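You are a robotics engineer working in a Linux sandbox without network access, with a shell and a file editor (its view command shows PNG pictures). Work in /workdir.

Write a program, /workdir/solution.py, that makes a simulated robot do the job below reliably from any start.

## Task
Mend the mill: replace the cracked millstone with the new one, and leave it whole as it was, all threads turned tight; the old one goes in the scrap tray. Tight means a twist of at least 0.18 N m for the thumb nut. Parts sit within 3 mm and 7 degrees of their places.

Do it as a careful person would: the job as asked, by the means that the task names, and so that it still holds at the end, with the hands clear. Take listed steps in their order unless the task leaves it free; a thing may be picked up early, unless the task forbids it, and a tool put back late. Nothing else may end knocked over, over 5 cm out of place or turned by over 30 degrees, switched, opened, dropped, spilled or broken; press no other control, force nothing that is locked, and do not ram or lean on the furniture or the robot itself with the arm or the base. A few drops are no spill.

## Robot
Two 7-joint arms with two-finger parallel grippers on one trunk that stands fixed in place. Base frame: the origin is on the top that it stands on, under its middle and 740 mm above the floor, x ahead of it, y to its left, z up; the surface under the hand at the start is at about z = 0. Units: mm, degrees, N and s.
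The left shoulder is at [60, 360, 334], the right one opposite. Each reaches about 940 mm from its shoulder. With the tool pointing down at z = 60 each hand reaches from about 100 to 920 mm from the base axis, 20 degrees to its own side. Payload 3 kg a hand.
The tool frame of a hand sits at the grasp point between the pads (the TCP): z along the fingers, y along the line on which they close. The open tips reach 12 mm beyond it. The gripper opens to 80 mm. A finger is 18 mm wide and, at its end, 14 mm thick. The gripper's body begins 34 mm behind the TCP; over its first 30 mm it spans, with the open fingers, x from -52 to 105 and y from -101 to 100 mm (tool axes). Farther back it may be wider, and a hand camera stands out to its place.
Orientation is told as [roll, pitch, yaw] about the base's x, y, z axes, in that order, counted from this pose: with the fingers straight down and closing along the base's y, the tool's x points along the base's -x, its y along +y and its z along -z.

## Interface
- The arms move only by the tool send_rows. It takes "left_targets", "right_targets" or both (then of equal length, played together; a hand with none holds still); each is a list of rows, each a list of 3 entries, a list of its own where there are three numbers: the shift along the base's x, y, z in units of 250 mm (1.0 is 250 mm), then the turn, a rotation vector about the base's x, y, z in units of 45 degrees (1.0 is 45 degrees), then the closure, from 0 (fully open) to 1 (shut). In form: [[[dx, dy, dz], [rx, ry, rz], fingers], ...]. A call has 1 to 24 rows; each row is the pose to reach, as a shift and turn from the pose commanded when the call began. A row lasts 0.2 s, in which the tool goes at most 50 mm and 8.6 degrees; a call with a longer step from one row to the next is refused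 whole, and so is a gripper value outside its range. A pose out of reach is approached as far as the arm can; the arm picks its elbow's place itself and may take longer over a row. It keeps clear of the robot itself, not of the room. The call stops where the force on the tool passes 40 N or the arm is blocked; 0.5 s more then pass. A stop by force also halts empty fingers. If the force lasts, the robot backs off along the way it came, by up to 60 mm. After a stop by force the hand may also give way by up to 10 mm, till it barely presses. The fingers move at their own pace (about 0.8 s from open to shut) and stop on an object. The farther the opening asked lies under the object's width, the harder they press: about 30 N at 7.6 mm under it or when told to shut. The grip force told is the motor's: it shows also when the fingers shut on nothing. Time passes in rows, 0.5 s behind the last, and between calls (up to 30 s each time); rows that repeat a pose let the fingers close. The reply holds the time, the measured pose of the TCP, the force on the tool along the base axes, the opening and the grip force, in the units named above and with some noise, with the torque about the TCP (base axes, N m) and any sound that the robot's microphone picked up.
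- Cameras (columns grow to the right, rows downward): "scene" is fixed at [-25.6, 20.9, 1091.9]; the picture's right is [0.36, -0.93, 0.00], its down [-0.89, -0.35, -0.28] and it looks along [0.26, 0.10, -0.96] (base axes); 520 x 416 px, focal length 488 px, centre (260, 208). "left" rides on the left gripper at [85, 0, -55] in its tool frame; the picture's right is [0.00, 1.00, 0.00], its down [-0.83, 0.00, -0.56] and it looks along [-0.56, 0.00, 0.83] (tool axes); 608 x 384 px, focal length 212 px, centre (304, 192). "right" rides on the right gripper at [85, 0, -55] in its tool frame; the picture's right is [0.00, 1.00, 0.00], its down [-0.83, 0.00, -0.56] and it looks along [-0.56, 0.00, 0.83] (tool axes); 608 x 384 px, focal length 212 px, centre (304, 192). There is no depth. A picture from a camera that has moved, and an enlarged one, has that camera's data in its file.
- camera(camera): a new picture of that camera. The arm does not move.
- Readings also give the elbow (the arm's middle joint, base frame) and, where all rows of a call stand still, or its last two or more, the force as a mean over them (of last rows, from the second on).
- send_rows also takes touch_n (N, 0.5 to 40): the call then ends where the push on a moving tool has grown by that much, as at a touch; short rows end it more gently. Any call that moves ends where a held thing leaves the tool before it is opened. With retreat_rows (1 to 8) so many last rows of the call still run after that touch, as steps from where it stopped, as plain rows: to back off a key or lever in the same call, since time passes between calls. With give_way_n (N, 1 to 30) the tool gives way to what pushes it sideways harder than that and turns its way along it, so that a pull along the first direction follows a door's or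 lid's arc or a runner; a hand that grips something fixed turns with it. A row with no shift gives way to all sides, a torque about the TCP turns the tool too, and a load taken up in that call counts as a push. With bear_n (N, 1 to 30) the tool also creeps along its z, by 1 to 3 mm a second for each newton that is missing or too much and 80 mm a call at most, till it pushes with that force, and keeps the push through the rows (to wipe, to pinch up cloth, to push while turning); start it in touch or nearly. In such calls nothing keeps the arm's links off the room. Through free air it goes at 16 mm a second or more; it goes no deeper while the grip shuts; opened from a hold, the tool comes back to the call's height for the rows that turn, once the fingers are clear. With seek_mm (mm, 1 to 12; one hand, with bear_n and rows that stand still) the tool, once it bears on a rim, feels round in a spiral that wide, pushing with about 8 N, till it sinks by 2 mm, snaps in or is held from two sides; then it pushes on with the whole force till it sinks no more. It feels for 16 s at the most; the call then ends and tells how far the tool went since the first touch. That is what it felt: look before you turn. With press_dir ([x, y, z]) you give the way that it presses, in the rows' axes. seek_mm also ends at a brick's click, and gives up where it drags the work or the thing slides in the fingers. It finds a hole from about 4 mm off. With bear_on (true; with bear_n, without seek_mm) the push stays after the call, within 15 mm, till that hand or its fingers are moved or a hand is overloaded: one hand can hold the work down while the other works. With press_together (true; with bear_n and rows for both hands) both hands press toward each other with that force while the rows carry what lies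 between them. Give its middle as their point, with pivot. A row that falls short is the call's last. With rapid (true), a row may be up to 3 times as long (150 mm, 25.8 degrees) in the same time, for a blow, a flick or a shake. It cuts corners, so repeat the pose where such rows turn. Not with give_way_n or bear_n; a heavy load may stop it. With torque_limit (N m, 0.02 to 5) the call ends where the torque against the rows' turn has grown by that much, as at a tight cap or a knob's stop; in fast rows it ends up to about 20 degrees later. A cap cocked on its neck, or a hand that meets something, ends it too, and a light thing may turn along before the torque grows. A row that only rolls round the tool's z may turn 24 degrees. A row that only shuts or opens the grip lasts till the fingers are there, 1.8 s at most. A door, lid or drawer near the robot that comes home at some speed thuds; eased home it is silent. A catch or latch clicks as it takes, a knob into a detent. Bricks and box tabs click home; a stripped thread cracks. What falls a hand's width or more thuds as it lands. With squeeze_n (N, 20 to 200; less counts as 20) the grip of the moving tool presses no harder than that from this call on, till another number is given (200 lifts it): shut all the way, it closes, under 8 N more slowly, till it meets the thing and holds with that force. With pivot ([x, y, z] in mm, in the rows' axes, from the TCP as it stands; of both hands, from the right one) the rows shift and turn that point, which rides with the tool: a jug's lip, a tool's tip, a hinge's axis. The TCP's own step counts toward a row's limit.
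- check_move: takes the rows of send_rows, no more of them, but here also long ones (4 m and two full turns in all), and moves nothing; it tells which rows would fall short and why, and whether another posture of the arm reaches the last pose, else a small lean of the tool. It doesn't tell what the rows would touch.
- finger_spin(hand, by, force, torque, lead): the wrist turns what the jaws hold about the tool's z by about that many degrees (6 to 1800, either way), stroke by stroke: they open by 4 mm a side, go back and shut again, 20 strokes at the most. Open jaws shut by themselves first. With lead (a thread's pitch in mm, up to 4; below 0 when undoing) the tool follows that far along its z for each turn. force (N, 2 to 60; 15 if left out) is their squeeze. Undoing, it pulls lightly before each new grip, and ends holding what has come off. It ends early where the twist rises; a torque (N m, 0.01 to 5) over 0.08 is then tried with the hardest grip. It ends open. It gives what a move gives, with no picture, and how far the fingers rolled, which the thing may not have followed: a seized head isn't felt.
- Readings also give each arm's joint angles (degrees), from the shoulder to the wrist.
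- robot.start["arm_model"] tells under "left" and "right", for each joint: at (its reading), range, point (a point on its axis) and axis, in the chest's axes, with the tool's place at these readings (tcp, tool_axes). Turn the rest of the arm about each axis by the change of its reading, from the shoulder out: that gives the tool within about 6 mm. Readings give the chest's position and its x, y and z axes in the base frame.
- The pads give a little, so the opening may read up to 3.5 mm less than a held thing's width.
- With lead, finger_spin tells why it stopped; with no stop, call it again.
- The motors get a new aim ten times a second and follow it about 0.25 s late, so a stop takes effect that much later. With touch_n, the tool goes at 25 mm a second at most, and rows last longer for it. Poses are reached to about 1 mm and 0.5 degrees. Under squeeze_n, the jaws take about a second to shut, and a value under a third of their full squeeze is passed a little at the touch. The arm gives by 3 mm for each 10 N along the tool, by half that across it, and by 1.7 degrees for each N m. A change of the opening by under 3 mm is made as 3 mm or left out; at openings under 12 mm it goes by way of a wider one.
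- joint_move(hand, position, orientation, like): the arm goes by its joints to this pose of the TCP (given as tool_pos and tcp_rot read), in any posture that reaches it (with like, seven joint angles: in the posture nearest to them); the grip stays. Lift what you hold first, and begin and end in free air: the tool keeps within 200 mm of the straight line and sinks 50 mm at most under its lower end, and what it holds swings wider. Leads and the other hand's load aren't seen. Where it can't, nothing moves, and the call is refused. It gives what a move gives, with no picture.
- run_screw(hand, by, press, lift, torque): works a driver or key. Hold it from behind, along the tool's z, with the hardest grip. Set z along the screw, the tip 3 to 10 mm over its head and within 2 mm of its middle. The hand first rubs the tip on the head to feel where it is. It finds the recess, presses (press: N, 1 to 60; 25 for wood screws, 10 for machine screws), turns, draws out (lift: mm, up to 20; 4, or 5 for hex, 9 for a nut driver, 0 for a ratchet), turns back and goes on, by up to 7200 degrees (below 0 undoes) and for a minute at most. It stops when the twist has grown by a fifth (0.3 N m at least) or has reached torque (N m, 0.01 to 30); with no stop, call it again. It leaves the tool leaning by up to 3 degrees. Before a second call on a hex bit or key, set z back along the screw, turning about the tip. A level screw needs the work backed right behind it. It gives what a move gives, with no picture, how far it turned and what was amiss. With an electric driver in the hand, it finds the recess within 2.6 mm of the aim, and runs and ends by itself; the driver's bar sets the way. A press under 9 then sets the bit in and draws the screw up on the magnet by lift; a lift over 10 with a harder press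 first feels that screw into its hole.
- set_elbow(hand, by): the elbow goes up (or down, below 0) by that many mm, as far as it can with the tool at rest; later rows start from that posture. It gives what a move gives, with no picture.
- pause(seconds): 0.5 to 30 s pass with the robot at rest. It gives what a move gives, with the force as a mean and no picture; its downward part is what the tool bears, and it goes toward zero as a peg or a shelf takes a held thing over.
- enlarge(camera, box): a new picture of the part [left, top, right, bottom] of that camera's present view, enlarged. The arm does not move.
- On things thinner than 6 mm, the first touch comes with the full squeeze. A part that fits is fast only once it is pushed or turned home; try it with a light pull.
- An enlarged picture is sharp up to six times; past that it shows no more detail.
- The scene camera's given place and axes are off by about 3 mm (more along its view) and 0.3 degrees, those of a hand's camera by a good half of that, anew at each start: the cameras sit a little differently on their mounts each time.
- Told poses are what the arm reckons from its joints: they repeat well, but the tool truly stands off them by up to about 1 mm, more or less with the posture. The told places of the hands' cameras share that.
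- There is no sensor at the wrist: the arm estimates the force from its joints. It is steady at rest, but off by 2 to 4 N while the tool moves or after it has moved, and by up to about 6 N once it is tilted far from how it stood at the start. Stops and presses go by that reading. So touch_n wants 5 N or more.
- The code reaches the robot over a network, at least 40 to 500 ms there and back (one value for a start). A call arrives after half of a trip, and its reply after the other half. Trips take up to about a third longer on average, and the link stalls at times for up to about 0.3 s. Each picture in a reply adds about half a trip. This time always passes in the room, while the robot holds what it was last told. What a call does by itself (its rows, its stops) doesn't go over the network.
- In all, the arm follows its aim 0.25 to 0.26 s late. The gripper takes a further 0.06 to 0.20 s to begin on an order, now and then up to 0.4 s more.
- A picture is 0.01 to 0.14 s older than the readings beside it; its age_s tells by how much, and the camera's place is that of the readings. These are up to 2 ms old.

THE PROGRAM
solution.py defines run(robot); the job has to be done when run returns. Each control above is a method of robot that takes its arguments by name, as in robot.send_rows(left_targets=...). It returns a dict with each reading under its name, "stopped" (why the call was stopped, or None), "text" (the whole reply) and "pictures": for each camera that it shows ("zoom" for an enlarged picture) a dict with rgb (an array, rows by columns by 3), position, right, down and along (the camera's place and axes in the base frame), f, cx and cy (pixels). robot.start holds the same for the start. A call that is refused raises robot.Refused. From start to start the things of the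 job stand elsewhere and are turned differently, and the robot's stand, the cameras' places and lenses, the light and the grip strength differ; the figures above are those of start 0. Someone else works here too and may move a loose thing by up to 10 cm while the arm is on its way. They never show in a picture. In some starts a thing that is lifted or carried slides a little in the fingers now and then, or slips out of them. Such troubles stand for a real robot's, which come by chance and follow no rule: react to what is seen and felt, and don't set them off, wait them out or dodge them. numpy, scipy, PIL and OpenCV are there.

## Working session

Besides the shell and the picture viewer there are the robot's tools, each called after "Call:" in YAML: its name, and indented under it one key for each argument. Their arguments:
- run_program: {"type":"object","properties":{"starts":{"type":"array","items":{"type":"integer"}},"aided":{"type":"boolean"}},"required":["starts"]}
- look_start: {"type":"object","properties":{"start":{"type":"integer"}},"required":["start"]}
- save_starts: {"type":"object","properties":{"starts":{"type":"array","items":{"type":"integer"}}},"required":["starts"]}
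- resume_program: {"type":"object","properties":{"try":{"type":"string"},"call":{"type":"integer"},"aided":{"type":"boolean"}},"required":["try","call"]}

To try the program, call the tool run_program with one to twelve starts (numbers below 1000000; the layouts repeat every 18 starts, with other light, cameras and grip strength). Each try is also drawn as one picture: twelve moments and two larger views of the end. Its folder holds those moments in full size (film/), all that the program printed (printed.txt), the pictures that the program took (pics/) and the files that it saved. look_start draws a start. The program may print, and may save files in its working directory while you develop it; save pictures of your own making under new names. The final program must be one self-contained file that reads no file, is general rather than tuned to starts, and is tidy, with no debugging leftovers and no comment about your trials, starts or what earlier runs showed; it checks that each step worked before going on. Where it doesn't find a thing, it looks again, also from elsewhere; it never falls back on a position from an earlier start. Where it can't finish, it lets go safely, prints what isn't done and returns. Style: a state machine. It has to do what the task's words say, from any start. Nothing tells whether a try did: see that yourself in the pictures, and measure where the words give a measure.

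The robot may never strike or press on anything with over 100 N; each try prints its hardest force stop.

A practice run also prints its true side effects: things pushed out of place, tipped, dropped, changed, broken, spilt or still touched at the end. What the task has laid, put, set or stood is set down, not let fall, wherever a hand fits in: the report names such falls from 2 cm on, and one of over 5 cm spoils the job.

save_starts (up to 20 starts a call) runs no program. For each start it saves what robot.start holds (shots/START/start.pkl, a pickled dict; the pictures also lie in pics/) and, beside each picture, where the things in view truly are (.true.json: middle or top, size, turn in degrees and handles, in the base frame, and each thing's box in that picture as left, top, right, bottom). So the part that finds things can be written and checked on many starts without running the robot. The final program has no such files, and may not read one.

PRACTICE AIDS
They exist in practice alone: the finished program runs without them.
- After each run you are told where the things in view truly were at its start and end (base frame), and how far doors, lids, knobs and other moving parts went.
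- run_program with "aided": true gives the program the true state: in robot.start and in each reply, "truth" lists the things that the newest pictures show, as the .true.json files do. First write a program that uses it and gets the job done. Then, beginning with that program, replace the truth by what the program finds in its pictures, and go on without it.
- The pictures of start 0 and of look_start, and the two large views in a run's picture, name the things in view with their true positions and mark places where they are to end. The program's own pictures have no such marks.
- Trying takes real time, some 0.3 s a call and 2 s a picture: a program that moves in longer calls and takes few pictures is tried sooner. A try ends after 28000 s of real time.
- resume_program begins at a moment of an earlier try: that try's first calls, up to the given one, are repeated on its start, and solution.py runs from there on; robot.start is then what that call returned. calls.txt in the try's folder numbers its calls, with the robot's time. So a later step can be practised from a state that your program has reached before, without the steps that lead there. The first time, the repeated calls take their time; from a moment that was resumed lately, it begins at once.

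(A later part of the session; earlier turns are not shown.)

```bash
cd /workdir; cat src/00_head.py src/10_arm.py
```

```text
"""Mend the poppy seed mill: swap the cracked millstone for the new one.

The right arm does the work.  It finds every thing by fitting its shape to the pictures of
the hand's camera, and plans each move against the shapes that it has found.

Lengths are in mm and angles in degrees, in the base frame.  A pose, of a hand or of a thing,
is the array (x, y, z, yaw, tilt, spin): a turn by spin about z, by tilt about y, then by yaw
about z.  A thing's origin lies on its axis, at its underside.  A hand has no spin.
"""
import functools
import itertools
from collections import namedtuple

import cv2
import numpy as np
from scipy import ndimage, optimize
from scipy.spatial.transform import Rotation


class Trouble(Exception):
    """A step did not work; the state machine takes stock and tries again."""


# ---------------------------------------------------------------- Geometry

def wrap(angle, period=360):
    return (np.asarray(angle) + period / 2) % period - period / 2


def bearing(v):
    return np.degrees(np.arctan2(v[..., 1], v[..., 0]))


def length(v):
    return np.linalg.norm(v, axis=-1)


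def apart(a, b):
    """The level distance between two places."""
    return length(a[..., :2] - b[..., :2])


def ramp(value, low, high):
    return np.clip((value - low) / (high - low), 0, 1)


def grid(*axes):
    """All combinations of the values, one to a row."""
    return np.stack(np.meshgrid(*axes, indexing='ij'), -1).reshape(-1, len(axes)).astype(float)


def at(xy, z=0., yaw=0., tilt=0., spin=0.):
    """A pose, or many, from its figures."""
    xy = np.asarray(xy, float)
    return np.stack(np.broadcast_arrays(xy[..., 0], xy[..., 1], z, yaw, tilt, spin), -1)


def shifted(pose, ahead=0., aside=0., up=0., turn=0., lean=0., spin=0.):
    """The pose moved along its own heading, across it and upward, then turned."""
    c, s = np.cos(np.radians(pose[..., 3])), np.sin(np.radians(pose[..., 3]))
    return pose + np.stack(np.broadcast_arrays(c * ahead - s * aside, s * ahead + c * aside, up, turn, lean, spin), -1)


def rotation(pose):
    angles = np.radians(np.moveaxis(pose[..., 3:], -1, 0))
    (c, ct, cs), (s, st, ss) = np.cos(angles), np.sin(angles)
    rows = [c * ct * cs - s * ss, -c * ct * ss - s * cs, c * st,
            s * ct * cs + c * ss, c * cs - s * ct * ss, s * st,
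            -st * cs, st * ss, ct]
    return np.stack(rows, -1).reshape(pose.shape[:-1] + (3, 3))


def place(points, pose):
    """Points of a thing's own frame in the base frame, for one pose or many."""
    return np.asarray(points, float) @ rotation(pose).swapaxes(-1, -2) + pose[..., None, :3]


def local(points, pose):
    """Points of the base frame in a thing's own frame."""
    return (points - pose[:3]) @ rotation(pose)


def heading(pose):
    """Where the x of an upright thing points."""
    return pose[..., 3] + pose[..., 5]


def upright(pose):
    return abs(wrap(pose[4])) < 7


def facing(pose, yaw):
    """The same pose told with this yaw; what it leans to the side of that is dropped."""
    axes = rotation(at((0, 0), yaw=-yaw)) @ rotation(pose)
    tilt = bearing(axes[[2, 0], 2])
    return at(pose, pose[2], yaw, tilt, bearing(rotation(at((0, 0), tilt=-tilt)) @ axes[:, 0]))


def carried(pose, start, end):
    """Where a pose goes when it is shifted and yawed along with another."""
    point = place([pose[:3] - start[:3]], at(end, end[2], end[3] - start[3]))[0]
    return at(point, point[2], pose[3] + end[3] - start[3], *pose[4:])


def between(start, waypoints, step, turn):
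    """Evenly spaced poses from start through the waypoints."""
    poses = []
    for goal in waypoints:
        way = goal - start
        n = int(np.ceil(max(length(way[:3]) / step, length(way[3:]) / turn, 1e-6)))
        poses += [start + way * (i + 1) / n for i in range(n)]
        start = goal
    return np.array(poses)


def outside(a, b):
    """The distance from a corner, given those from its two faces."""
    return np.hypot(np.maximum(a, 0), np.maximum(b, 0)) + np.minimum(np.maximum(a, b), 0)


class Solid(namedtuple('Solid', 'colour x bottom top low high')):
    """A body between two level sections (y, half length, half width, rounding).

    A HOLLOW one is open at the top, and goes right through if it begins at 0.
    """

    def section(self, z):
        share = ramp(z, self.bottom, self.top)
        return [low + (high - low) * share if high != low else low for low, high in zip(self.low, self.high)]

    def distance(self, points):
        x, y, z = np.moveaxis(points, -1, 0)
        middle, along, across, radius = self.section(z)
        slant = np.hypot(1, np.abs(np.subtract(self.high, self.low)).sum() / (self.top - self.bottom))
        side = (outside(np.abs(x - self.x) - along, np.abs(y - middle) - across) - radius) / slant
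        if self.colour:
            return outside(side, np.maximum(self.bottom - z, z - self.top))
        return outside(side, self.bottom - z) if self.bottom else side

    def rim(self, z, spacing, inset=0.):
        """Evenly spaced points round the section at a height, and the way that the rim runs at each."""
        middle, along, across, radius = self.section(z)
        angles = np.radians(np.arange(0.5, 361))
        ring = np.stack([np.cos(angles), np.sin(angles)], 1)
        ring = (np.sign(ring) * (along, across) + radius * ring) * (1 - inset) + (self.x, middle)
        run = np.append(0, np.cumsum(length(np.diff(ring, axis=0))))
        count = max(8, int(run[-1] / spacing))
        stops = (np.arange(count) + 0.5) * run[-1] / count
        points, ahead = (np.stack([np.interp(stop, run, ring[:, 0]), np.interp(stop, run, ring[:, 1]), 0 * stop + z], 1)
                         for stop in (stops, stops + 0.1))
        return points, (ahead - points) * 10


def drum(colour, radius, bottom, top, x=0, top_radius=None):
    return Solid(colour, x, bottom, top, (0, 0, 0, radius), (0, 0, 0, top_radius or radius))


def block(colour, along, across, bottom, top, x=0, y=0):
    return Solid(colour, x, bottom, top, (y, along / 2, across / 2, 0), (y, along / 2, across / 2, 0))


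class Shape:
    """A thing made of solids, which are added and hollowed out in their order."""

    def __init__(self, spacing, *solids):
        self.spacing, self.solids = spacing, solids
        self.rims, self.runs = self.on_surface([solid.rim(z, spacing) for solid in solids for z in (solid.bottom, solid.top)])
        self.faces, self.colours = self.on_surface([face for solid in solids for face in self.faces_of(solid)])
        self.rings = [[solid.rim(z, spacing / 6)[0] for z in (solid.bottom, solid.top)] for solid in solids if solid.colour]
        self.hull = np.vstack([solid.rim(z, 12)[0] for solid in solids if solid.colour for z in (solid.bottom, solid.top)])
        self.middle = (self.rims.min(0) + self.rims.max(0)) / 2
        self.radius = length(self.rims - self.middle).max()

    def bulk(self):
        """Points all through the thing."""
        points = grid(*map(np.arange, self.hull.min(0), self.hull.max(0) + 1, (2.5, 2.5, 2)))
        return points[self.distance(points) < 0.5]

    def faces_of(self, solid):
        rings = list(itertools.product((solid.bottom, solid.top), (0.2, 0.45)))
        for z, inset in rings + [((solid.bottom + solid.top) / 2, 0)] * bool(solid.colour):
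            points, _ = solid.rim(z, 2 * self.spacing, inset)
            yield points, np.full(len(points), solid.colour or self.solids[0].colour)

    def on_surface(self, samples):
        points, notes = map(np.concatenate, zip(*samples))
        real = np.abs(self.distance(points)) < 0.3
        return points[real], notes[real]

    def distance(self, points):
        nearest = np.inf
        for solid in self.solids:
            gap = solid.distance(points)
            nearest = np.minimum(nearest, gap) if solid.colour else np.maximum(nearest, -gap)
        return nearest

    def edges(self, eye):
        """Points on the rims and on the flanks that bound the solids as seen from the eye, and their runs."""
        points, runs = [self.rims], [self.runs]
        for (low, high), pick in itertools.product(self.rings, (np.argmin, np.argmax)):
            toward = bearing(low.mean(0) - eye)
            foot, head = (ring[pick(wrap(bearing(ring - eye) - toward))] for ring in (low, high))
            count = int(length(head - foot) / self.spacing)
            if count and apart(head, foot) < 0.6 * (head - foot)[2]:
                points.append(foot + (head - foot) * (np.arange(count)[:, None] + 0.5) / count)
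                runs.append(np.tile((head - foot) / length(head - foot), (count, 1)))
        return np.vstack(points), np.vstack(runs)

    def centre(self, poses):
        return place([self.middle], poses)[..., 0, :]

    def centred(self, poses):
        """The poses, shifted till the thing's middle lies over their places."""
        return poses - at(self.centre(poses) - poses[..., :3])

    def resting(self, poses, height=0.):
        """The poses, raised or lowered till the thing touches a level surface."""
        return shifted(poses, up=height - place(self.hull, poses)[..., 2].min(-1))

    def laid_on(self, relief, poses):
        """The poses, raised or lowered onto a relief; those in which the thing would tip are left out."""
        hull = place(self.hull, poses)
        gaps = hull[..., 2] - relief(hull)
        poses = shifted(poses, up=-gaps.min(1))
        borne = gaps - gaps.min(1)[:, None] < 3 + self.radius / 5
        outward = (hull - place([self.middle], poses)) @ rotation(at((0, 0), yaw=np.arange(0, 360, 45)))[..., 0].T
        return poses[np.where(borne[..., None], outward, -np.inf).max(1).min(1) > 0]


# ---------------------------------------------------------------- The things of the job

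NUT, CRANK, RUNNER, OLD, NEW = 'thumb nut', 'crank', 'runner stone', 'cracked millstone', 'new millstone'
MILL, SPINDLE, TRAY, LEAFLET, TABLE = 'mill', 'spindle', 'scrap tray', 'leaflet', 'table'
ROUND, SQUARED = (NUT, RUNNER, OLD, NEW, MILL), (RUNNER, OLD, NEW)
HOLLOW, WOOD, GREEN, BRASS, GREY, BLACK, BROWN, RUSSET, DULL = range(9)

SPINDLE_TOP, PAN_FLOOR, TRAY_FLOOR = 150, 48.6, 4
TABLE_HALF = np.array([700, 425])
PITCH = 1.25            # of the spindle's thread
THREAD = 7.4            # how far the nut travels on it
TWIST = 0.3             # N m that the nut is tightened with
LOWEST = 15.5           # height of the TCP that keeps the fingertips off the table
STONE_TILT = 45         # lean of the hand that lets the spindle pass between palm and camera

PAN = Shape(6, drum(GREEN, 65, 0, 14), drum(GREEN, 45, 14, 44), drum(GREEN, 70.6, 44, 59.5),
            block(GREEN, 25, 28, 45, 57, y=-79), block(HOLLOW, 20, 34, 48, 60, y=-79),
            drum(HOLLOW, 66, PAN_FLOOR, 59.5, top_radius=67.1))
SHAPES = {
    MILL: Shape(6, *PAN.solids, drum(GREEN, 21, 48, 64), drum(DULL, 4, 64, SPINDLE_TOP - 0.5)),
    OLD: Shape(3, drum(BROWN, 29, 0, 16), block(HOLLOW, 16.5, 16.5, 0, 16)),
    NEW: Shape(3, drum(GREY, 29, 0, 16), block(HOLLOW, 16.5, 16.5, 0, 16)),
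    RUNNER: Shape(3, drum(DULL, 29, 0, 16), drum(DULL, 22, 16, 35, top_radius=29), drum(HOLLOW, 20.5, 16.5, 35, top_radius=27.5),
                  drum(BRASS, 11, 16, 40), block(BRASS, 14, 14, 40, 53), drum(HOLLOW, 4.5, 0, 53)),
    CRANK: Shape(3, drum(BLACK, 14.8, 0, 13.6), block(BLACK, 78, 12.2, 0, 8, x=51), block(HOLLOW, 14.6, 14.6, 0, 13.6),
                 drum(RUSSET, 4, 8, 19, x=82, top_radius=10.4), drum(RUSSET, 11, 19, 40, x=82)),
    NUT: Shape(2, drum(BRASS, 11.5, 0, 8), drum(BRASS, 14.8, 8, 22, top_radius=14.1), drum(HOLLOW, 4.2, 0, 22)),
    TRAY: Shape(8, Solid(DULL, 0, 0, 29, (0, 58, 43, 10), (0, 58, 43, 12)),
                Solid(HOLLOW, 0, TRAY_FLOOR, 29, (0, 53, 40, 9), (0, 58, 43, 9.5))),
    LEAFLET: Shape(16, Solid(DULL, 0, 0, 264, (0, 211, 96, 0), (55, 211, 1, 0))),
    TABLE: Shape(24, block(WOOD, *2 * TABLE_HALF, 0, 0.1)),
}

# seat: height of the underside on the mill; period: turn after which the part fits again;
# holds: where the middle of the pads may take it; fallen, leaning: (tilt, spin) in which it can lie so.
Part = namedtuple('Part', 'seat period holds fallen leaning')
Hold = namedtuple('Hold', 'x z width')
ASLANT = grid((20, 45, 68, 115, 160), [0])
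PARTS = {
    OLD: Part(64, 90, [Hold(0, 13.7, 58)], [(90, 0)], ASLANT[:3]),
    NEW: Part(64, 90, [Hold(0, 13.7, 58)], [(90, 0)], ASLANT[:3]),
    RUNNER: Part(80, 90, [Hold(0, 50, 14), Hold(0, 10, 58)], [(90, 0), (141, 0)], ASLANT),
    CRANK: Part(120, 360, [Hold(0, 10.5, 30), Hold(82, 27, 22)], [(90, 90), (90, -90)],
                [*grid((20, 40, 160), (0, 180)), *grid([90], (-120, -60, 60, 120))]),
    NUT: Part(134, 15, [Hold(0, 13, 30)], [(65, 0), (90, 0), (180, 0)], ASLANT),
}
ORDER = [NEW, RUNNER, CRANK, NUT]


class Grip(namedtuple('Grip', 'ahead aside up spin tilt width')):
    """How a part sits in the hand: the hand's offset and lean when the part is level."""

    @classmethod
    def of(cls, hand, part, width):
        part = facing(part, hand[3])
        return cls(*local(hand[:3], at(part, *part[2:5])), part[5], wrap(hand[4] - part[4]), width)

    @property
    def opening(self):
        """Of the jaws on the way in."""
        return min(80, self.width + 22)

    @property
    def least_lean(self):
        """How far the part still leans when the hand, close to the table, rights it as far as it can."""
        return np.clip(self.tilt, -25, 50) - self.tilt

    def hand_pose(self, part):
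        frame = at(part, part[2], heading(part) - self.spin, part[4])
        point = place([self[:3]], frame)[0]
        return at(point, point[2], frame[3], wrap(part[4] + self.tilt))

    def part_pose(self, hand):
        frame = shifted(hand, lean=-self.tilt)
        point = place(-np.stack(self[:3], -1)[..., None, :], frame)[..., 0, :]
        return at(point, point[..., 2], frame[..., 3], frame[..., 4], self.spin)


class Pinch(namedtuple('Pinch', 'hand part width')):
    """A hold at any angle, good only for moving a part as it lies: the poses of both as it is taken."""

    opening = property(lambda self: min(80, self.width + 12))
    least_lean = property(lambda self: self.part[4])
    spin = property(lambda self: self.part[5])

    def hand_pose(self, part):
        return carried(self.hand, self.part, part)

    def part_pose(self, hand):
        return carried(self.part, self.hand, hand)
# ---------------------------------------------------------------- The arm

class Arm:
    """One arm: its readings, its kinematics and its straight moves."""

    DOWN = np.diag([-1., 1., -1.])

    def __init__(self, robot, hand):
        self.robot, self.hand = robot, hand
        self.side = 1 if hand == 'right' else -1
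        model, chest = robot.start['arm_model'][hand], np.array(robot.start['chest position'])
        self.rest, self.limits = np.array(model['at']), np.array(model['range'])
        self.pivots, self.axes = np.array(model['point']) + chest, np.array(model['axis'])
        self.axes /= length(self.axes)[:, None]
        self.rest_tcp = np.array(model['tcp']) + chest
        self.rest_axes = Rotation.from_matrix(np.array(model['tool_axes']).T).as_matrix()
        self.shoulder = self.pivots[0]
        self.opening = 80.
        self.held = self.grip = None
        self.read(robot.start)

    def read(self, reply, aim=None):
        """Take in a reply; the aim is kept as the commanded pose where the arm reached it."""
        self.stopped = reply['stopped'] or ''
        self.width = reply[self.hand + '_width']
        position = np.array(reply[self.hand + '_tool_pos'])
        self.turned = Rotation.from_euler('xyz', reply[self.hand + '_tcp_rot'], degrees=True).as_matrix()
        wound = self.azimuth(position) - self.side * reply[self.hand + '_joint angles'][6]
        yaw = wound + wrap(bearing(self.turned[:, 1]) - 90 - wound)
        self.pose = at(position, position[2], yaw, np.degrees(np.arctan2(-self.turned[2, 0], self.turned[2, 2])))
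        self.arrived = aim is not None and not self.stopped and self.near(aim)
        self.aim, self.aim_turned = (aim, rotation(aim)) if self.arrived else (self.pose, self.turned)

    def near(self, pose):
        miss = self.pose - pose
        return length(miss[:3]) < 3.5 and length(miss[3:]) < 2.5

    def holds(self):
        return bool(self.held) and self.width > self.grip.width - 4.5 and 'left the tool' not in self.stopped

    def azimuth(self, point):
        return bearing(point[..., :2] - self.shoulder[:2])

    def unwound(self, pose):
        """The pose with its yaw counted within the wrist's range, or None."""
        middle = self.azimuth(pose) + self.side * 45
        off = wrap(pose[3] - middle)
        return at(pose, pose[2], middle + off, pose[4]) if abs(off) < 170 else None

    def rows(self, poses):
        rows, last = [], np.zeros(3)
        for pose in poses:
            turn = Rotation.from_matrix(rotation(pose) @ self.aim_turned.T).as_rotvec(degrees=True)
            if turn @ last < -90 ** 2 / 2:
                turn *= 1 - 360 / length(turn)
            rows.append([((pose[:3] - self.aim[:3]) / 250).tolist(), (turn / 45).tolist(), 1 - self.opening / 80])
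            last = turn
        return {self.hand + '_targets': rows}

    def send(self, poses, **options):
        self.read(self.robot.send_rows(**self.rows(poses), **options), poses[-1])
        if self.held and not self.holds():
            raise Trouble(f'the {self.held} slipped out of the fingers')
        return self.arrived

    def move(self, *waypoints, step=45, turn=8, **options):
        """Go through the waypoints; False where a stop came first or the arm fell short."""
        poses = between(self.aim, waypoints, step, turn)
        return all(self.send(part, **options) for part in np.array_split(poses, (len(poses) + 23) // 24))

    def go(self, *waypoints, **options):
        """Go through free air, and take out what a touch has left between aim and pose."""
        self.move(*waypoints, **options)
        if not self.stopped and 1.2 < length((self.pose - waypoints[-1])[:3]) < 12:
            self.aim, self.aim_turned = self.pose, self.turned
            self.move(waypoints[-1])
        if not (self.arrived and self.near(waypoints[-1])):
            raise Trouble(f'the {self.hand} hand did not get through: {self.stopped or "it fell short"}')

    def feel(self, *waypoints, force=7):
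        """Creep through the waypoints; True where the hand touched something."""
        return not self.move(*waypoints, step=4, turn=4, touch_n=force)

    def jaws(self, opening):
        self.opening = float(np.clip(opening, 0, 80))
        self.send([self.aim])

    def release(self):
        self.held = self.grip = None
        self.jaws(self.width + 14)

    def can_follow(self, waypoints):
        try:
            reply = self.robot.check_move(**self.rows(between(self.aim, waypoints, 400, 45)))
        except self.robot.Refused:
            return False
        return not any('fall short' in key for key in reply)

    def forward(self, joints):
        """TCP, tool axes and the joints' points and axes, for many postures at once."""
        turned, shift = np.tile(np.eye(3), (len(joints), 1, 1)), np.zeros((len(joints), 3))
        points, axes = [], []
        for pivot, axis, angle in zip(self.pivots, self.axes, np.radians(joints - self.rest).T):
            points.append(turned @ pivot + shift)
            axes.append(turned @ axis)
            k, angle = np.cross(np.eye(3), axis), angle[:, None, None]
            turned = turned @ (np.eye(3) + np.sin(angle) * k + (1 - np.cos(angle)) * k @ k)
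            shift = points[-1] - turned @ pivot
        return turned @ self.rest_tcp + shift, turned @ self.rest_axes, np.stack(points, 1), np.stack(axes, 1)

    def postures(self, poses):
        """For each pose: how many degrees the joints have to spare, and points along the forearm."""
        azimuth = self.azimuth(poses)
        joints = np.tile([0., 15, 10, 120, 0, 70, 0], (len(poses), 1))
        joints[:, 0], joints[:, 6] = self.side * azimuth - 10, self.side * (azimuth - poses[:, 3])
        low, high = self.limits.T
        for k in range(45):
            tcp, tool, points, axes = self.forward(joints)
            twist = Rotation.from_matrix(rotation(poses) @ self.DOWN @ tool.swapaxes(1, 2)).as_rotvec()
            miss = np.concatenate([(poses[:, :3] - tcp) / 300, twist], 1)[..., None]
            jacobian = np.concatenate([np.cross(axes, tcp[:, None] - points) / 300, axes], 2).swapaxes(1, 2)
            inverse = jacobian.swapaxes(1, 2) @ np.linalg.inv(jacobian @ jacobian.swapaxes(1, 2) + 2e-3 * np.eye(6))
            centring = -0.3 * (k < 35) * ((2 * joints - low - high) / (high - low))[..., None] ** 5
            change = (inverse @ (miss - jacobian @ centring) + centring)[..., 0]
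            change /= np.maximum(1, np.abs(change).max(1, keepdims=True) / 0.4)
            joints = np.clip(joints + np.degrees(change), low + 1, high - 1)
        spare = np.minimum(np.minimum(joints - low, high - joints).min(1), joints[:, 3] - 28)
        spare[length(miss[..., 0]) > 0.005] = -1
        along = np.linspace(0, 0.5, 3)[:, None]
        return spare, points[:, None, 5] * (1 - along) + points[:, None, 3] * along


def hand_on(point, yaw, tilt):
    """The pose of a hand whose pads have a point between their middles, as far as the table allows."""
    point = place([(0, 0, 4)], at(point, point[2], yaw, tilt))[0]
    return at(point, max(point[2], LOWEST - (tilt == 0)), yaw, tilt)


def finger_spheres(opening):
    """Spheres (x, y, z, radius) that cover fingers and palm, in the frame of the hand's pose."""
    fingers = [(0, side * (opening / 2 + out), z, radius) for side in (-1, 1)
               for out, z, radius in ((8, -5, 10), (8, 3, 10), (11, 13, 11), (15, 24, 13), (19, 36, 14))]
    return np.array(fingers + [(0, y, 52, 19) for y in np.linspace(-85, 85, 11)])


def hand_spheres(opening):
    """The same for the whole hand, with its camera and the wrist."""
    body = [(0, y, 82, 28) for y in np.linspace(-76, 76, 6)]
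    rest = [(37, 0, 61, 22), (-93, 0, 66, 25), (-55, 0, 82, 16), (0, 0, 135, 48), (0, 0, 180, 50), (0, 0, 225, 50)]
    return np.vstack([finger_spheres(opening), body, rest])


def load_spheres(name, grip):
    """Points on a held part, as spheres without a radius."""
    part = at((0, 0), tilt=grip.least_lean, spin=grip.spin)
    return np.pad(local(place(SHAPES[name].hull, part), grip.hand_pose(part)), ((0, 0), (0, 1)))
```

```bash
cd /workdir; cat src/20_room.py src/25_sight.py | head -c 29000
```

```text
# ---------------------------------------------------------------- What stands where

# poses: from a pose in free air to the pose of the work; spheres: the hand and its load.
Option = namedtuple('Option', 'cost poses spheres grip')


class Room:
    """The poses of the things, and how much room a hand has among them."""

    ARM_BASE = Shape(40, drum(DULL, 88, 0, 400))
    POLE = Shape(40, drum(BLACK, 62, 0, 70, x=-10), drum(BLACK, 45, 0, 1100, x=-10))

    def __init__(self, arms):
        self.fixtures = [(self.ARM_BASE, at(arm.shoulder)) for arm in arms] + [(self.POLE, np.zeros(6))]
        self.table, self.poses = None, {}
        self.crank_turn = 0.
        self.handled = set()    # the parts that may have fallen over

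    def inside(self, points):
        """How far the points lie within the table's outline, beyond which there may be a wall."""
        if self.table is None:
            return np.full(points.shape[:-1], 1e3)
        return np.min(TABLE_HALF - np.abs(local(points, self.table)[..., :2]), -1)

    def seat(self, name, turn=0.):
        """The pose of a part on the mill, with crank and runner turned as they were found there."""
        mill = self.poses[MILL]
        return at(mill, PARTS[name].seat, heading(mill) + self.crank_turn * (name in (CRANK, RUNNER)) + turn)

    def threaded(self, pose):
        return MILL in self.poses and apart(pose, self.poses[MILL]) < 12 and 55 < pose[2] < SPINDLE_TOP and abs(pose[4]) < 45

    def stack(self):
        """The parts that the spindle runs through, from the bottom up."""
        names = [name for name, pose in self.poses.items() if name in PARTS and self.threaded(pose)]
        return sorted(names, key=lambda name: self.poses[name][2])

    def seated(self, name):
        pose, seat = self.poses[name], self.seat(name)
        askew = name in (CRANK, RUNNER) and abs(wrap(heading(pose) - heading(seat), PARTS[name].period)) > 5
        return apart(pose, seat) < 4 and -5 < pose[2] - seat[2] < 5 + THREAD * (name == NUT) and upright(pose) and not askew

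    def built(self):
        """How many parts of the mended mill are in their places."""
        return len(list(itertools.takewhile(lambda names: names[0] == names[1] and self.seated(names[0]), zip(self.stack(), ORDER))))

    def strays(self):
        """The parts that lie on the mill without being threaded on it."""
        return [name for name, pose in self.poses.items() if name in PARTS and name not in self.stack()
                and apart(pose, self.poses[MILL]) < 110 and SHAPES[name].centre(pose)[2] > 45]

    def scrapped(self):
        if OLD not in self.poses or TRAY not in self.poses:
            return False
        middle = local(SHAPES[OLD].centre(self.poses[OLD]), self.poses[TRAY])
        return np.all(np.abs(middle) < (38, 25, 17))

    def move_mill(self, pose):
        for name in self.stack():
            self.poses[name] = self.poses[name] + at(pose - self.poses[MILL])
        self.poses[MILL] = pose

    def distance(self, points, skip=(), reach=90):
        """From each point to the nearest thing; exact where that is within reach."""
        things = [(PAN if name == MILL and SPINDLE in skip else SHAPES[name], pose)
                  for name, pose in self.poses.items() if name not in skip]
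        nearest = np.full(points.shape[:-1], 1e3)
        for shape, pose in things + self.fixtures:
            gap = length(points - shape.centre(pose)) - shape.radius
            close = gap < reach
            if close.any():
                gap[close] = shape.distance(local(points[close], pose))
            nearest = np.minimum(nearest, gap)
        return nearest

    def possible(self, name, pose):
        """Whether a part at this pose would rest on something, and not be sunk in it."""
        bulk, hull = place(SHAPES[name].bulk[::5], pose), place(SHAPES[name].hull, pose)
        borne = self.threaded(pose) or min(hull[:, 2].min(), self.distance(hull, [name], 10).min()) < 6
        return borne and np.mean(self.distance(bulk, [name, SPINDLE], 0) < -2) < 0.04

    def relief(self):
        """A function that tells how high the low things reach at any points of the table."""
        heights, cell = np.zeros((600, 600)), 4

        def index(points):
            return tuple(np.moveaxis(np.clip(points[..., :2] / cell + 300.5, 0, 599).astype(int), -1, 0))

        for name, pose in self.poses.items():
            if name != LEAFLET:
                points = place(SHAPES[name].bulk, pose)
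                np.maximum.at(heights, index(points), points[:, 2])
        return lambda points: heights[index(points)]

    def clearance(self, poses, spheres, skip=()):
        """For each pose, the gap between the spheres and all else; fingers and load may near the table and pass its edge."""
        points, radii = place(spheres[:, :3], poses), spheres[:, 3]
        body = (spheres[:, 2] > 30) & (radii > 0)
        gaps = [self.distance(points, skip), self.inside(points) + np.where(body, 8, 25), np.where(body, points[..., 2], 1e3)]
        return (np.min(gaps, 0) - radii).min(-1)

    def ease(self, arm, poses, skip=()):
        """For each pose, the lesser of the degrees that the joints and the mm that the forearm have to spare."""
        spare, forearm = arm.postures(poses)
        return np.minimum(spare, np.minimum(self.distance(forearm, skip), self.inside(forearm) + 10).min(1) - 62)

    def rank(self, arm, options, skip=(), least=2):
        """The options that are clear and within the arm's reach, the best first."""
        clear = []
        for option in options:
            first = arm.unwound(option.poses[0])
            if first is not None:
                poses = np.array(option.poses) + first - option.poses[0]
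                free = self.clearance(between(poses[0], poses, 25, 15), option.spheres, skip).min()
                if free > least:
                    cost = option.cost + 3 * max(0, 22 - free) + 0.05 * abs(first[3] - arm.aim[3])
                    clear.append(option._replace(cost=cost, poses=poses))
        clear = sorted(clear, key=lambda option: option.cost)[:300]
        if not clear:
            return []
        ease = self.ease(arm, np.array([option.poses[k] for option in clear for k in (0, -1)]), skip).reshape(-1, 2).min(1)
        costs = [option.cost for option in clear] + 2.5 * np.maximum(0, 25 - ease) + 10 * np.maximum(0, 7 - ease)
        return [clear[k]._replace(cost=costs[k]) for k in np.argsort(costs) if ease[k] > max(0, least - 2)]

    def routes(self, arm, goal):
        """Clear ways from where the hand is to the goal: the lowest straight one, then some detours."""
        spheres = hand_spheres(max(arm.opening, arm.width))
        if arm.held:
            spheres = np.vstack([spheres, load_spheres(arm.held, arm.grip)])
        start = arm.aim
        needed = min(22, self.clearance(np.array([start, goal]), spheres).min() - 2)
        roomy = [self.poses[MILL]] if MILL in self.poses else []
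        for via in [None] + roomy + [shifted(at(arm.shoulder, yaw=50 * arm.side), 420)]:
            for height in sorted((0, start[2], goal[2], 100, 130, 160, 200, 240, 290, 340, 400)):
                way = [at(pose, max(pose[2], height), *pose[3:]) for pose in (start, goal)] + [goal]
                if via is not None:
                    way.insert(1, at(via, *(way[0] + way[1])[2:] / 2))
                if self.clearance(between(start, way, 15, 6), spheres).min() >= needed:
                    yield way
                    break


# ---------------------------------------------------------------- Sight

# What a camera can see of a thing, in the thing's own frame: points on its edges with the
# way that these run, and points on its faces with their colours.
Marks = namedtuple('Marks', 'points runs faces colours')
Found = namedtuple('Found', 'pose score')


def best_of(finds):
    return max(finds, key=lambda found: found.score)


def around(guess):
    return lambda offset: shifted(guess, *offset.T)


def rays(points, eye):
    """Points along the lines of sight from each point to the eye."""
    far = length(eye - points)[:, None]
    return points[:, None] + (eye - points)[:, None] * np.minimum(np.geomspace(1, 300, 45) / far, 0.8)[..., None]


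class View:
    """A picture from a hand's camera, with the maps that shapes are matched against."""

    def __init__(self, picture, arm, mount):
        self.told = np.array(picture['position']), np.array([picture[axis] for axis in ('right', 'down', 'along')])
        self.f, self.centre = picture['f'], np.array([picture['cx'], picture['cy']]) - 0.5
        self.turned = arm.turned
        self.load = arm.held and (arm.held, arm.grip.part_pose(arm.pose))
        self.remount(mount)
        red, green, blue = np.moveaxis(np.log(picture['rgb'].astype(np.float32) + 8), -1, 0)
        self.tone = np.dstack([(red + green + blue) / 3, red - green, green - blue])
        self.likeness = self.sort_colours()
        self.open = self.beside_fingers(arm)
        self.contrasts = {}

    def remount(self, mount):
        """Correct the camera's place by a shift and a turn, given in the frame of the hand's pose."""
        self.position = self.told[0] + self.turned @ mount[:3]
        self.axes = Rotation.from_rotvec(self.turned @ mount[3:], degrees=True).apply(self.told[1])

    def sort_colours(self):
        """How much each pixel is like each colour, going by how it differs from wood as bright as it."""
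        light, warm, yellow = np.moveaxis(cv2.GaussianBlur(self.tone, (0, 0), 0.8), -1, 0)
        redder = warm - 0.33 * yellow - 0.06
        yellower = yellow + 0.5 * (np.maximum(light, 4.2) - 4.85) - 0.42
        wood = ramp(np.abs(yellower), 0.22, 0.12) * ramp(np.abs(redder), 0.1, 0.06)
        green, pale = ramp(redder, -0.08, -0.2), ramp(yellower, -0.06, -0.2)
        return np.array([wood, green, ramp(yellower, 0.06, 0.25), pale * (1 - green) * ramp(redder, 0.03, -0.02),
                         pale * (1 - green) * ramp(light, 4.6, 4.1), pale * ramp(redder, -0.03, 0.02),
                         ramp(redder, 0.06, 0.15), 1 - wood])

    def beside_fingers(self, arm):
        """The mask of the pixels that the hand leaves free."""
        mask = np.zeros(self.tone.shape[:2], np.uint8)
        mask[3:-3, 3:-3] = 1
        around = rotation(at((0, 0), 0, *grid(range(0, 360, 30), range(15, 180, 30)).T))[..., 2]
        for *centre, radius in finger_spheres(arm.width):
            ball = self.project(place(centre + radius * around, arm.pose))
            cv2.fillConvexPoly(mask, cv2.convexHull(ball.astype(np.int32)), 0)
        return mask

    def project(self, points):
        seen = (points - self.position) @ self.axes.T
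        return self.centre + self.f * seen[..., :2] / np.maximum(seen[..., 2:], 1)

    def scale(self, point):
        """Pixels to the mm at a point."""
        return self.f / max(20, (point - self.position) @ self.axes[2])

    def index(self, pixels):
        column, row = np.moveaxis(np.clip(pixels + 0.5, 0, np.array(self.open.shape[::-1]) - 1).astype(int), -1, 0)
        return row, column

    def shows(self, points):
        return self.open[self.index(self.project(points))] > 0

    def busy(self, points):
        """Whether the picture shows something other than wood close to the points."""
        wood = ndimage.minimum_filter(self.likeness[0], 2 * int(20 * self.f / self.position[2]) + 1)
        return self.shows(points) & (wood[self.index(self.project(points))] < 0.4)

    def project_edges(self, marks, poses):
        """Where the edges lie in the picture, and their normals there."""
        pixels = self.project(place(marks.points, poses))
        run = self.project(place(marks.points + 0.1 * marks.runs, poses)) - pixels
        return pixels, run[..., ::-1] * (1, -1) / (length(run)[..., None] + 1e-9)

    def contrast(self, blur, pixels, normals):
        """The squared colour contrast across and along edges with these normals."""
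        blur = 1.3 ** np.clip(round(np.log(blur) / np.log(1.3)), 0, 10)
        if blur not in self.contrasts:
            image = cv2.GaussianBlur(self.tone * np.float32([1, 2, 1.5]), (0, 0), blur) * np.float32(2.5 * blur)
            gy, gx = np.gradient(image, axis=(0, 1))
            self.contrasts[blur] = np.dstack([(gx * gx).sum(-1), (gx * gy).sum(-1), (gy * gy).sum(-1)])
        xx, xy, yy = np.moveaxis(cv2.remap(self.contrasts[blur], pixels.astype(np.float32), None, cv2.INTER_LINEAR), -1, 0)
        nx, ny = np.moveaxis(normals, -1, 0)
        across = xx * nx * nx + 2 * xy * nx * ny + yy * ny * ny
        return across, xx + yy - across

    def evidence(self, marks, poses, tolerance):
        """For each pose: how many edge and face marks the picture bears out, and how many it shows."""
        pixels, normals = self.project_edges(marks, poses)
        across, along = self.contrast(tolerance * self.scale(poses[:, :3].mean(0)), pixels, normals)
        edges, spots = self.open[self.index(pixels)], self.index(self.project(place(marks.faces, poses)))
        faces = self.open[spots]
        return np.array([(edges * (across - along) / (across + along + 0.04)).sum(1), edges.sum(1),
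                         (faces * self.likeness[(marks.colours - WOOD, *spots)]).sum(1), faces.sum(1)])


def rate(sightings, poses, tolerance):
    """How well the pictures agree with each pose: near 0 for chance, up to 1."""
    scores = []
    for some in np.array_split(poses, len(poses) // 2000 + 1):
        edges, edge_count, faces, face_count = sum(view.evidence(marks, some, tolerance) for view, marks in sightings)
        doubt = 15 + 0.05 * sum(len(marks.points) for _, marks in sightings)
        scores.append(edges / (edge_count + doubt) * (0.5 + 0.5 * faces / (face_count + 2)))
    return np.concatenate(scores)


def snap(sightings, unpack, start, slack, reaches):
    """Draw the edges of a shape onto those of the pictures.

    unpack turns the figures that are sought into a pose; slack is how far each of them is
    likely to be from 0; reaches are the mm within which edges are sought, round by round.
    """
    figures, steps = np.array(start, float), np.linspace(-1, 1, 31)
    for reach in reaches:
        pose, matches = unpack(figures), []
        for view, marks in sightings:
            pixels, normals = view.project_edges(marks, pose)
            scale = view.scale(place(marks.points, pose).mean(0))
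            trials = pixels[:, None] + max(reach * scale, 2) * steps[:, None] * normals[:, None]
            across, along = view.contrast(reach * scale / 5, trials, normals[:, None])
            strength = np.sqrt(np.maximum(across - along, 0))
            best = np.arange(len(pixels)), np.argmax(strength * (1 - 0.5 * steps ** 2), 1)
            weights = strength[best] / (strength[best] + 0.25) * (np.abs(steps[best[1]]) < 1) / max(0.2 * reach * scale, 0.4)
            matches.append((view, marks.points, trials[best], normals * weights[:, None]))

        def misses(trial):
            pose = unpack(trial)
            gaps = np.concatenate([np.sum((view.project(place(points, pose)) - targets) * normals, 1)
                                   for view, points, targets, normals in matches])
            return np.append(np.sign(gaps) * np.sqrt(np.log1p(gaps ** 2)), 2 * trial / slack)

        figures = optimize.least_squares(misses, figures, max_nfev=8, x_scale=slack).x
    return figures


class Matcher:
    """Fits the shapes of the things to views."""

    def __init__(self, room):
        self.room = room

    def marks(self, name, pose, eye, shown):
        """The marks that the thing does not hide from the eye itself, and that pass the test shown."""
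        shape = SHAPES[name]

        def visible(points, notes):
            lines = rays(place(points, pose), eye)
            keep = (shape.distance(local(lines, pose)).min(1) > -0.15) & shown(lines)
            return points[keep], notes[keep]

        return Marks(*visible(*shape.edges(local(eye, pose))), *visible(shape.faces, shape.colours))

    def outline(self, name, pose):
        """The marks that a thing shows from above."""
        return self.marks(name, pose, pose[:3] + (0, 0, 2e3), lambda lines: True)

    def sightings(self, name, views, pose):
        """For each view that shows the thing, the marks that nothing else hides."""
        def shown(lines):
            clear = self.room.distance(lines, [name], 0)
            if view.load and view.load[0] != name:
                clear = np.minimum(clear, SHAPES[view.load[0]].distance(local(lines, view.load[1])) - 2)
            return (clear.min(1) > -0.5) & view.shows(lines[:, 0])

        found = []
        for view in views:
            marks = self.marks(name, pose, view.position, shown)
            if len(marks.points) > 8:
                found.append((view, marks))
        return found

    def doubted(self, name, view, found):
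        """A find, marked down for the edges of known things that it ought to hide and that the view still shows."""
        shape, against = SHAPES[name], 0
        for other, pose in self.room.poses.items():
            if other != name and apart(pose, found.pose) < SHAPES[other].radius + 150:
                for _, marks in self.sightings(other, [view], pose):
                    hidden = shape.distance(local(rays(place(marks.points, pose), view.position), found.pose)).min(1) < 1
                    if hidden.any():
                        marks = marks._replace(points=marks.points[hidden], runs=marks.runs[hidden])
                        against += max(0, view.evidence(marks, pose[None], 1)[0, 0]) * SHAPES[other].spacing / shape.spacing
        return found._replace(score=found.score - against / (15 + len(self.outline(name, found.pose).points)))

    def spin(self, name, views, pose, tolerance):
        """How far a thing that is mostly round is spun from the pose, going by its other edges."""
        marks, half = self.outline(name, pose), (PARTS[name].period if name in PARTS else 360) / 2
        keyed = np.abs(np.sum(marks.points * marks.runs, 1)) > 0.15 * length(marks.points[:, :2])
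        keyed &= np.abs(marks.runs[:, 2]) < 0.1
        if not keyed.any():
            return 0
        marks, spins = marks._replace(points=marks.points[keyed], runs=marks.runs[keyed]), np.arange(-half, half, 3)
        return spins[np.argmax(rate([(view, marks) for view in views], shifted(pose, spin=spins), tolerance))]

    def track(self, name, views, unpack, offsets, slack, step):
        """Choose among offsets, which unpack turns into poses, and draw the best onto the edges."""
        offset = np.zeros(6)
        for reaches in ((), (1.5 * step, step), (0.7 * step, 0.5 * step)):
            if reaches and slack[5] >= 45:
                offset[5] += self.spin(name, views, unpack(offset), 0.4 * reaches[0])
            sightings = self.sightings(name, views, unpack(offset))
            if not sightings:
                return Found(unpack(offset), 0)
            if reaches:
                offset = snap(sightings, unpack, offset, np.maximum(slack, 0.01), reaches)
            else:
                offset += offsets[np.argmax(rate(sightings, unpack(offsets), 0.6 * step))]
        return Found(unpack(offset), rate(sightings, unpack(offset)[None], 0.25 * step)[0])

    def settle(self, name, views, guess):
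        """Track a thing that lies about where and how it is thought to."""
        step, tilted = SHAPES[name].spacing / 2 + 0.5, not upright(guess)
        shifts, rises, leans = step * np.arange(-5, 6), [0], np.arange(-1, 2) * 8 if tilted else [0]
        turns = np.arange(-4, 5) * min(4, 500 / SHAPES[name].radius) if tilted or name not in ROUND else np.zeros(1)
        spin = 60 if name in SQUARED else 10 * tilted * (name == CRANK)
        slack = [20, 20, 3 * (tilted or guess[2] > 1), 20 * turns.any(), 6 * tilted, spin]
        if self.room.threaded(guess) and not tilted:
            step, shifts, rises = 1.5, (-1.5, 0, 1.5), np.arange(-9, 9.1, 1.5)
            slack = [1, 1, 6, slack[3], 2 * (name == CRANK), spin]
        pose, score = self.track(name, views, around(guess), grid(shifts, shifts, rises, turns, leans, [0]), slack, step)
        return Found(pose, score if name not in PARTS or self.room.possible(name, pose) else score / 2)

    def in_fingers(self, name, views, grip, hand):
        """Track a held part, which may have slid or swung between the pads."""
        def unpack(offset):
            return Grip(*np.add(grip, offset).T).part_pose(hand)

        shifts, leans = np.arange(-10, 10.1, 1.25), np.arange(-24, 25, 4)
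        return self.track(name, views, unpack, grid(shifts, [0], shifts, [0], leans, [0]), [2, 0.5, 6, 3, 3, 0], 1.25)

    def sweep(self, name, views, groups, count=5, turn=45):
        """Try groups of poses, each of one tilt and spin, and settle the likeliest that differ in place or by a turn."""
        shape, scores, best = SHAPES[name], [], []
        groups = [poses for poses in groups if len(poses)]
        if not groups:
            return []
        for poses in groups:
            marks = Marks(*(part[::len(part) // 60 + 1] for part in self.outline(name, poses[0])))
            scores.append(rate([(view, marks) for view in views], poses, shape.spacing / 2 + 1))
        poses, scores = np.vstack(groups), np.concatenate(scores)
        centres = shape.centre(poses)
        while len(best) < count and scores.max() > 0:
            k = np.argmax(scores)
            scores[(apart(centres, centres[k]) < min(shape.radius / 2, 45)) & (np.abs(wrap(poses - poses[k])[:, 3:]).max(1) < turn)] = 0
            best.append(self.settle(name, views, poses[k]))
        return sorted(best, key=lambda found: -found.score)

    def spots(self, name, views, middle=None, reach=np.inf):
        """The places within reach of a middle that lie open to the views, with something other than bare table there."""
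        room, step = self.room, SHAPES[name].spacing + 2
        spots = at(grid(np.arange(-300, 900, step), np.arange(-800, 800, step)), 15)[:, :3]
        spots = spots[(room.inside(spots) > -15) & (middle is None or apart(spots, middle) < reach)]
        tops, wanted = spots + room.relief()(spots)[:, None] * (0, 0, 1), np.zeros(len(spots), bool)
        for view in views:
            busy = view.busy(tops) & ~wanted
            wanted[busy] = room.distance(rays(tops[busy], view.position)[:, 20::2], reach=0).min(1) > 0
        return spots[wanted]

    def lying(self, name, spots, stances, relief=None):
        """For each stance, the poses in which the thing may rest at the spots: on a relief, or else on the table."""
        shape = SHAPES[name]
        for tilt, spin in stances:
            yaws = np.arange(0, 180 if name == TRAY else 360, np.clip(1000 / shape.radius, 5, 20))
            group = []
            for yaw in [0] if name in ROUND and tilt % 180 == 0 else yaws:
                poses = shape.resting(shape.centred(at((0, 0), 0, yaw, tilt, spin))) + at(spots)
                group.append(shape.laid_on(relief, poses) if relief else poses)
            yield np.vstack(group)

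    def ways_to_lie(self, name, spots):
        """Rounds of groups of poses: on the spindle, on the table and, for a part that may have fallen, on or by other things."""
        room, gaps = self.room, self.room.distance(spots)
        if name not in room.handled:
            return [self.hanging(name), self.lying(name, spots[gaps > 8], [(0, 0)])]
        stances, near = [(0, 0), *PARTS[name].fallen], gaps < SHAPES[name].radius
        by_things = spots[(near | (room.relief()(spots) > 0)) & (apart(spots, room.poses[MILL]) > 15)]
        return [self.hanging(name), self.lying(name, spots[~near], stances),
                self.lying(name, by_things, [*stances, *PARTS[name].leaning], room.relief())]

    def identify(self, name, view, guess):
        """Tell from a close view how a thing lies that seems to be at about a pose; what is half out of view counts less."""
        shape, finds = SHAPES[name], [self.settle(name, [view], guess)]
        if name in self.room.handled:
            spots = self.spots(name, [view], shape.centre(guess), 0.7 * shape.radius)
            finds += self.sweep(name, [view], itertools.chain(*self.ways_to_lie(name, spots)), 8)[:4]
        finds = [self.doubted(name, view, found) for found in finds]
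        return best_of(Found(pose, score * ramp(view.shows(place(shape.hull, pose)).mean(), 0.1, 0.8)) for pose, score in finds)

    def hanging(self, name):
        """Groups of poses in which a part may sit or hang on the spindle, above what is there."""
        if name not in PARTS or any(PARTS[other].seat >= PARTS[name].seat for other in self.room.stack()):
            return
        heights = np.arange(PARTS[name].seat - 1, SPINDLE_TOP - 2, 3)
        for tilt in (0,) if name in (NUT, RUNNER) else (0, 12, 22):
            yaws = range(0, 360, 6) if name == CRANK else range(0, 360, 30) if tilt else [0]
            yield at(self.room.poses[MILL]) + grid((-2, 0, 2), (-2, 0, 2), heights, yaws, [tilt], [0])

    def table(self, views):
        """The pose of the table, by its edges; it takes clear evidence to put its middle far from the mill."""
        marks, found = Marks(*(part[::4] for part in self.outline(TABLE, np.zeros(6)))), []
        for shifts in (np.arange(-60, 61, 20), np.arange(-480, 481, 30)):
            poses = [at(self.room.poses[MILL][:2] + grid(shifts, shifts), yaw=yaw) for yaw in range(0, 180, 3)]
            support = [sum(view.evidence(marks, some, 15)[0] for view in views) for some in poses]
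            found.append(self.settle(TABLE, views, np.vstack(poses)[np.argmax(support)]))
        near, far = found
        return far if far.score > near.score + 0.12 else near

    def calibrate(self, views):
        """Fit the mill's pose and the mount of the camera to close views from several sides."""
        mill, sightings = self.room.poses[MILL], []
        for name in [MILL] + [name for name in self.room.stack() if name != CRANK]:
            pose = self.room.poses[name]
            for view, marks in self.sightings(name, views, pose):
                points, ahead = (local(place(points, pose), mill) for points in (marks.points, marks.points + marks.runs))
                sightings.append((view, marks._replace(points=points, runs=ahead - points)))

        def unpack(figures):
            for view in views:
                view.remount(figures[3:])
            return mill + at(figures, yaw=figures[2])

        figures = snap(sightings, unpack, np.zeros(9), np.array([10, 10, 10, 2, 2, 2, 0.2, 0.2, 0.2]), (4, 3, 2, 1.5, 1, 1))
        return unpack(figures), figures[3:]


class Eye:
    """The camera on one hand."""

    PLAUSIBLE, SURE, PLAIN = 0.15, 0.27, 0.42
    ASPECT = 608 / 384

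    def __init__(self, robot, arm, matcher):
        self.robot, self.arm, self.matcher = robot, arm, matcher
        self.mount = np.zeros(6)
        self.whole = self.taken_at = None

    def picture(self):
        hand = self.arm.hand
        self.whole, self.taken_at = View(self.robot.camera(camera=hand)['pictures'][hand], self.arm, self.mount), self.arm.pose
        return self.whole

    def zoom(self, name, pose, margin=18):
        """An enlarged picture of a thing; the box is aimed by way of the last whole picture."""
        points = place(local(place(SHAPES[name].hull, pose), self.arm.pose), self.taken_at)
        size, pixels = np.array(self.whole.open.shape[::-1]), self.whole.project(points)
        low, high = np.clip([pixels.min(0), pixels.max(0)], 0, size)
        half = np.max((high - low) / 2 / (self.ASPECT, 1)) + margin * self.whole.scale(points.mean(0))
        half = np.clip(half, size[1] / 12, size[1] / 2) * np.array([self.ASPECT, 1])
        middle = np.clip((low + high) / 2, half, size - half)
        box = [int(round(side)) for side in (*(middle - half), *(middle + half))]
        return View(self.robot.enlarge(camera=self.arm.hand, box=box)['pictures']['zoom'], self.arm, self.mount)

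    def check(self, name, guess):
        """Look closely at a thing that is thought to lie about so."""
        view = self.zoom(name, guess)
        return self.matcher.doubted(name, view, self.matcher.settle(name, [view], guess))

    def check_grip(self):
        """The grip as the camera shows it, or None where the part is not where it should be."""
        name, grip, hand = self.arm.held, self.arm.grip, self.arm.pose
        found = self.matcher.in_fingers(name, [self.zoom(name, grip.part_pose(hand), 10)], grip, hand)
        if found.score < self.SURE:
            return None
        seen = Grip.of(hand, found.pose, grip.width)
        return seen._replace(aside=0, spin=grip.spin + wrap(seen.spin - grip.spin) * (name != RUNNER))

    def hunt(self, name, views, middle=None, reach=np.inf):
        """Seek a thing in whole views, and look closely at the likeliest places."""
        matcher, shape, best, seen = self.matche
```

```bash
cd /workdir; cat src/20_room.py src/25_sight.py | tail -c +29001
```

```text
r, SHAPES[name], Found(middle, 0), []
        handled = name in matcher.room.handled
        for groups in matcher.ways_to_lie(name, matcher.spots(name, views, middle, reach)):
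            for pose, score in matcher.sweep(name, views, groups, 6, 360 if handled else 45)[:3]:
                if score > self.PLAUSIBLE and not any(length(shape.centre(pose) - centre) < shape.radius / 2 for centre in seen):
                    seen += [shape.centre(pose)] * handled
                    best = best_of([best, matcher.identify(name, self.zoom(name, pose, 18 + handled * shape.radius / 3), pose)])
                if best.score > self.PLAIN:
                    return best
        return best

    def find(self, name, pose):
        """Where a thing that lay at this pose is at rest, by two pictures that agree; or None."""
        misses, enough = 0, self.PLAIN
        for _ in range(8):
            found = self.check(name, pose)
            if found.score < enough:
                other, enough = self.hunt(name, [self.picture()], pose, 150), self.SURE
                if other.score > found.score + 0.04 * (found.score > self.SURE):
                    found = other
            if found.score < self.SURE:
                misses += 1
                if misses == 2:
                    break
            elif agree(name, found.pose, pose):
                return found.pose
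            else:
                pose = found.pose
        return None


def agree(name, one, other):
    """Whether two poses put a thing in the same place."""
    ends = [(0, 0, 0), (0, 0, 20), (82 * (name == CRANK), 0, 0)]
    turned = name in SQUARED and upright(one) and abs(wrap(heading(one) - heading(other), 90)) > 6
    return np.all(np.abs(place(ends, one) - place(ends, other)) < (2.5, 2.5, 6)) and not turned
```

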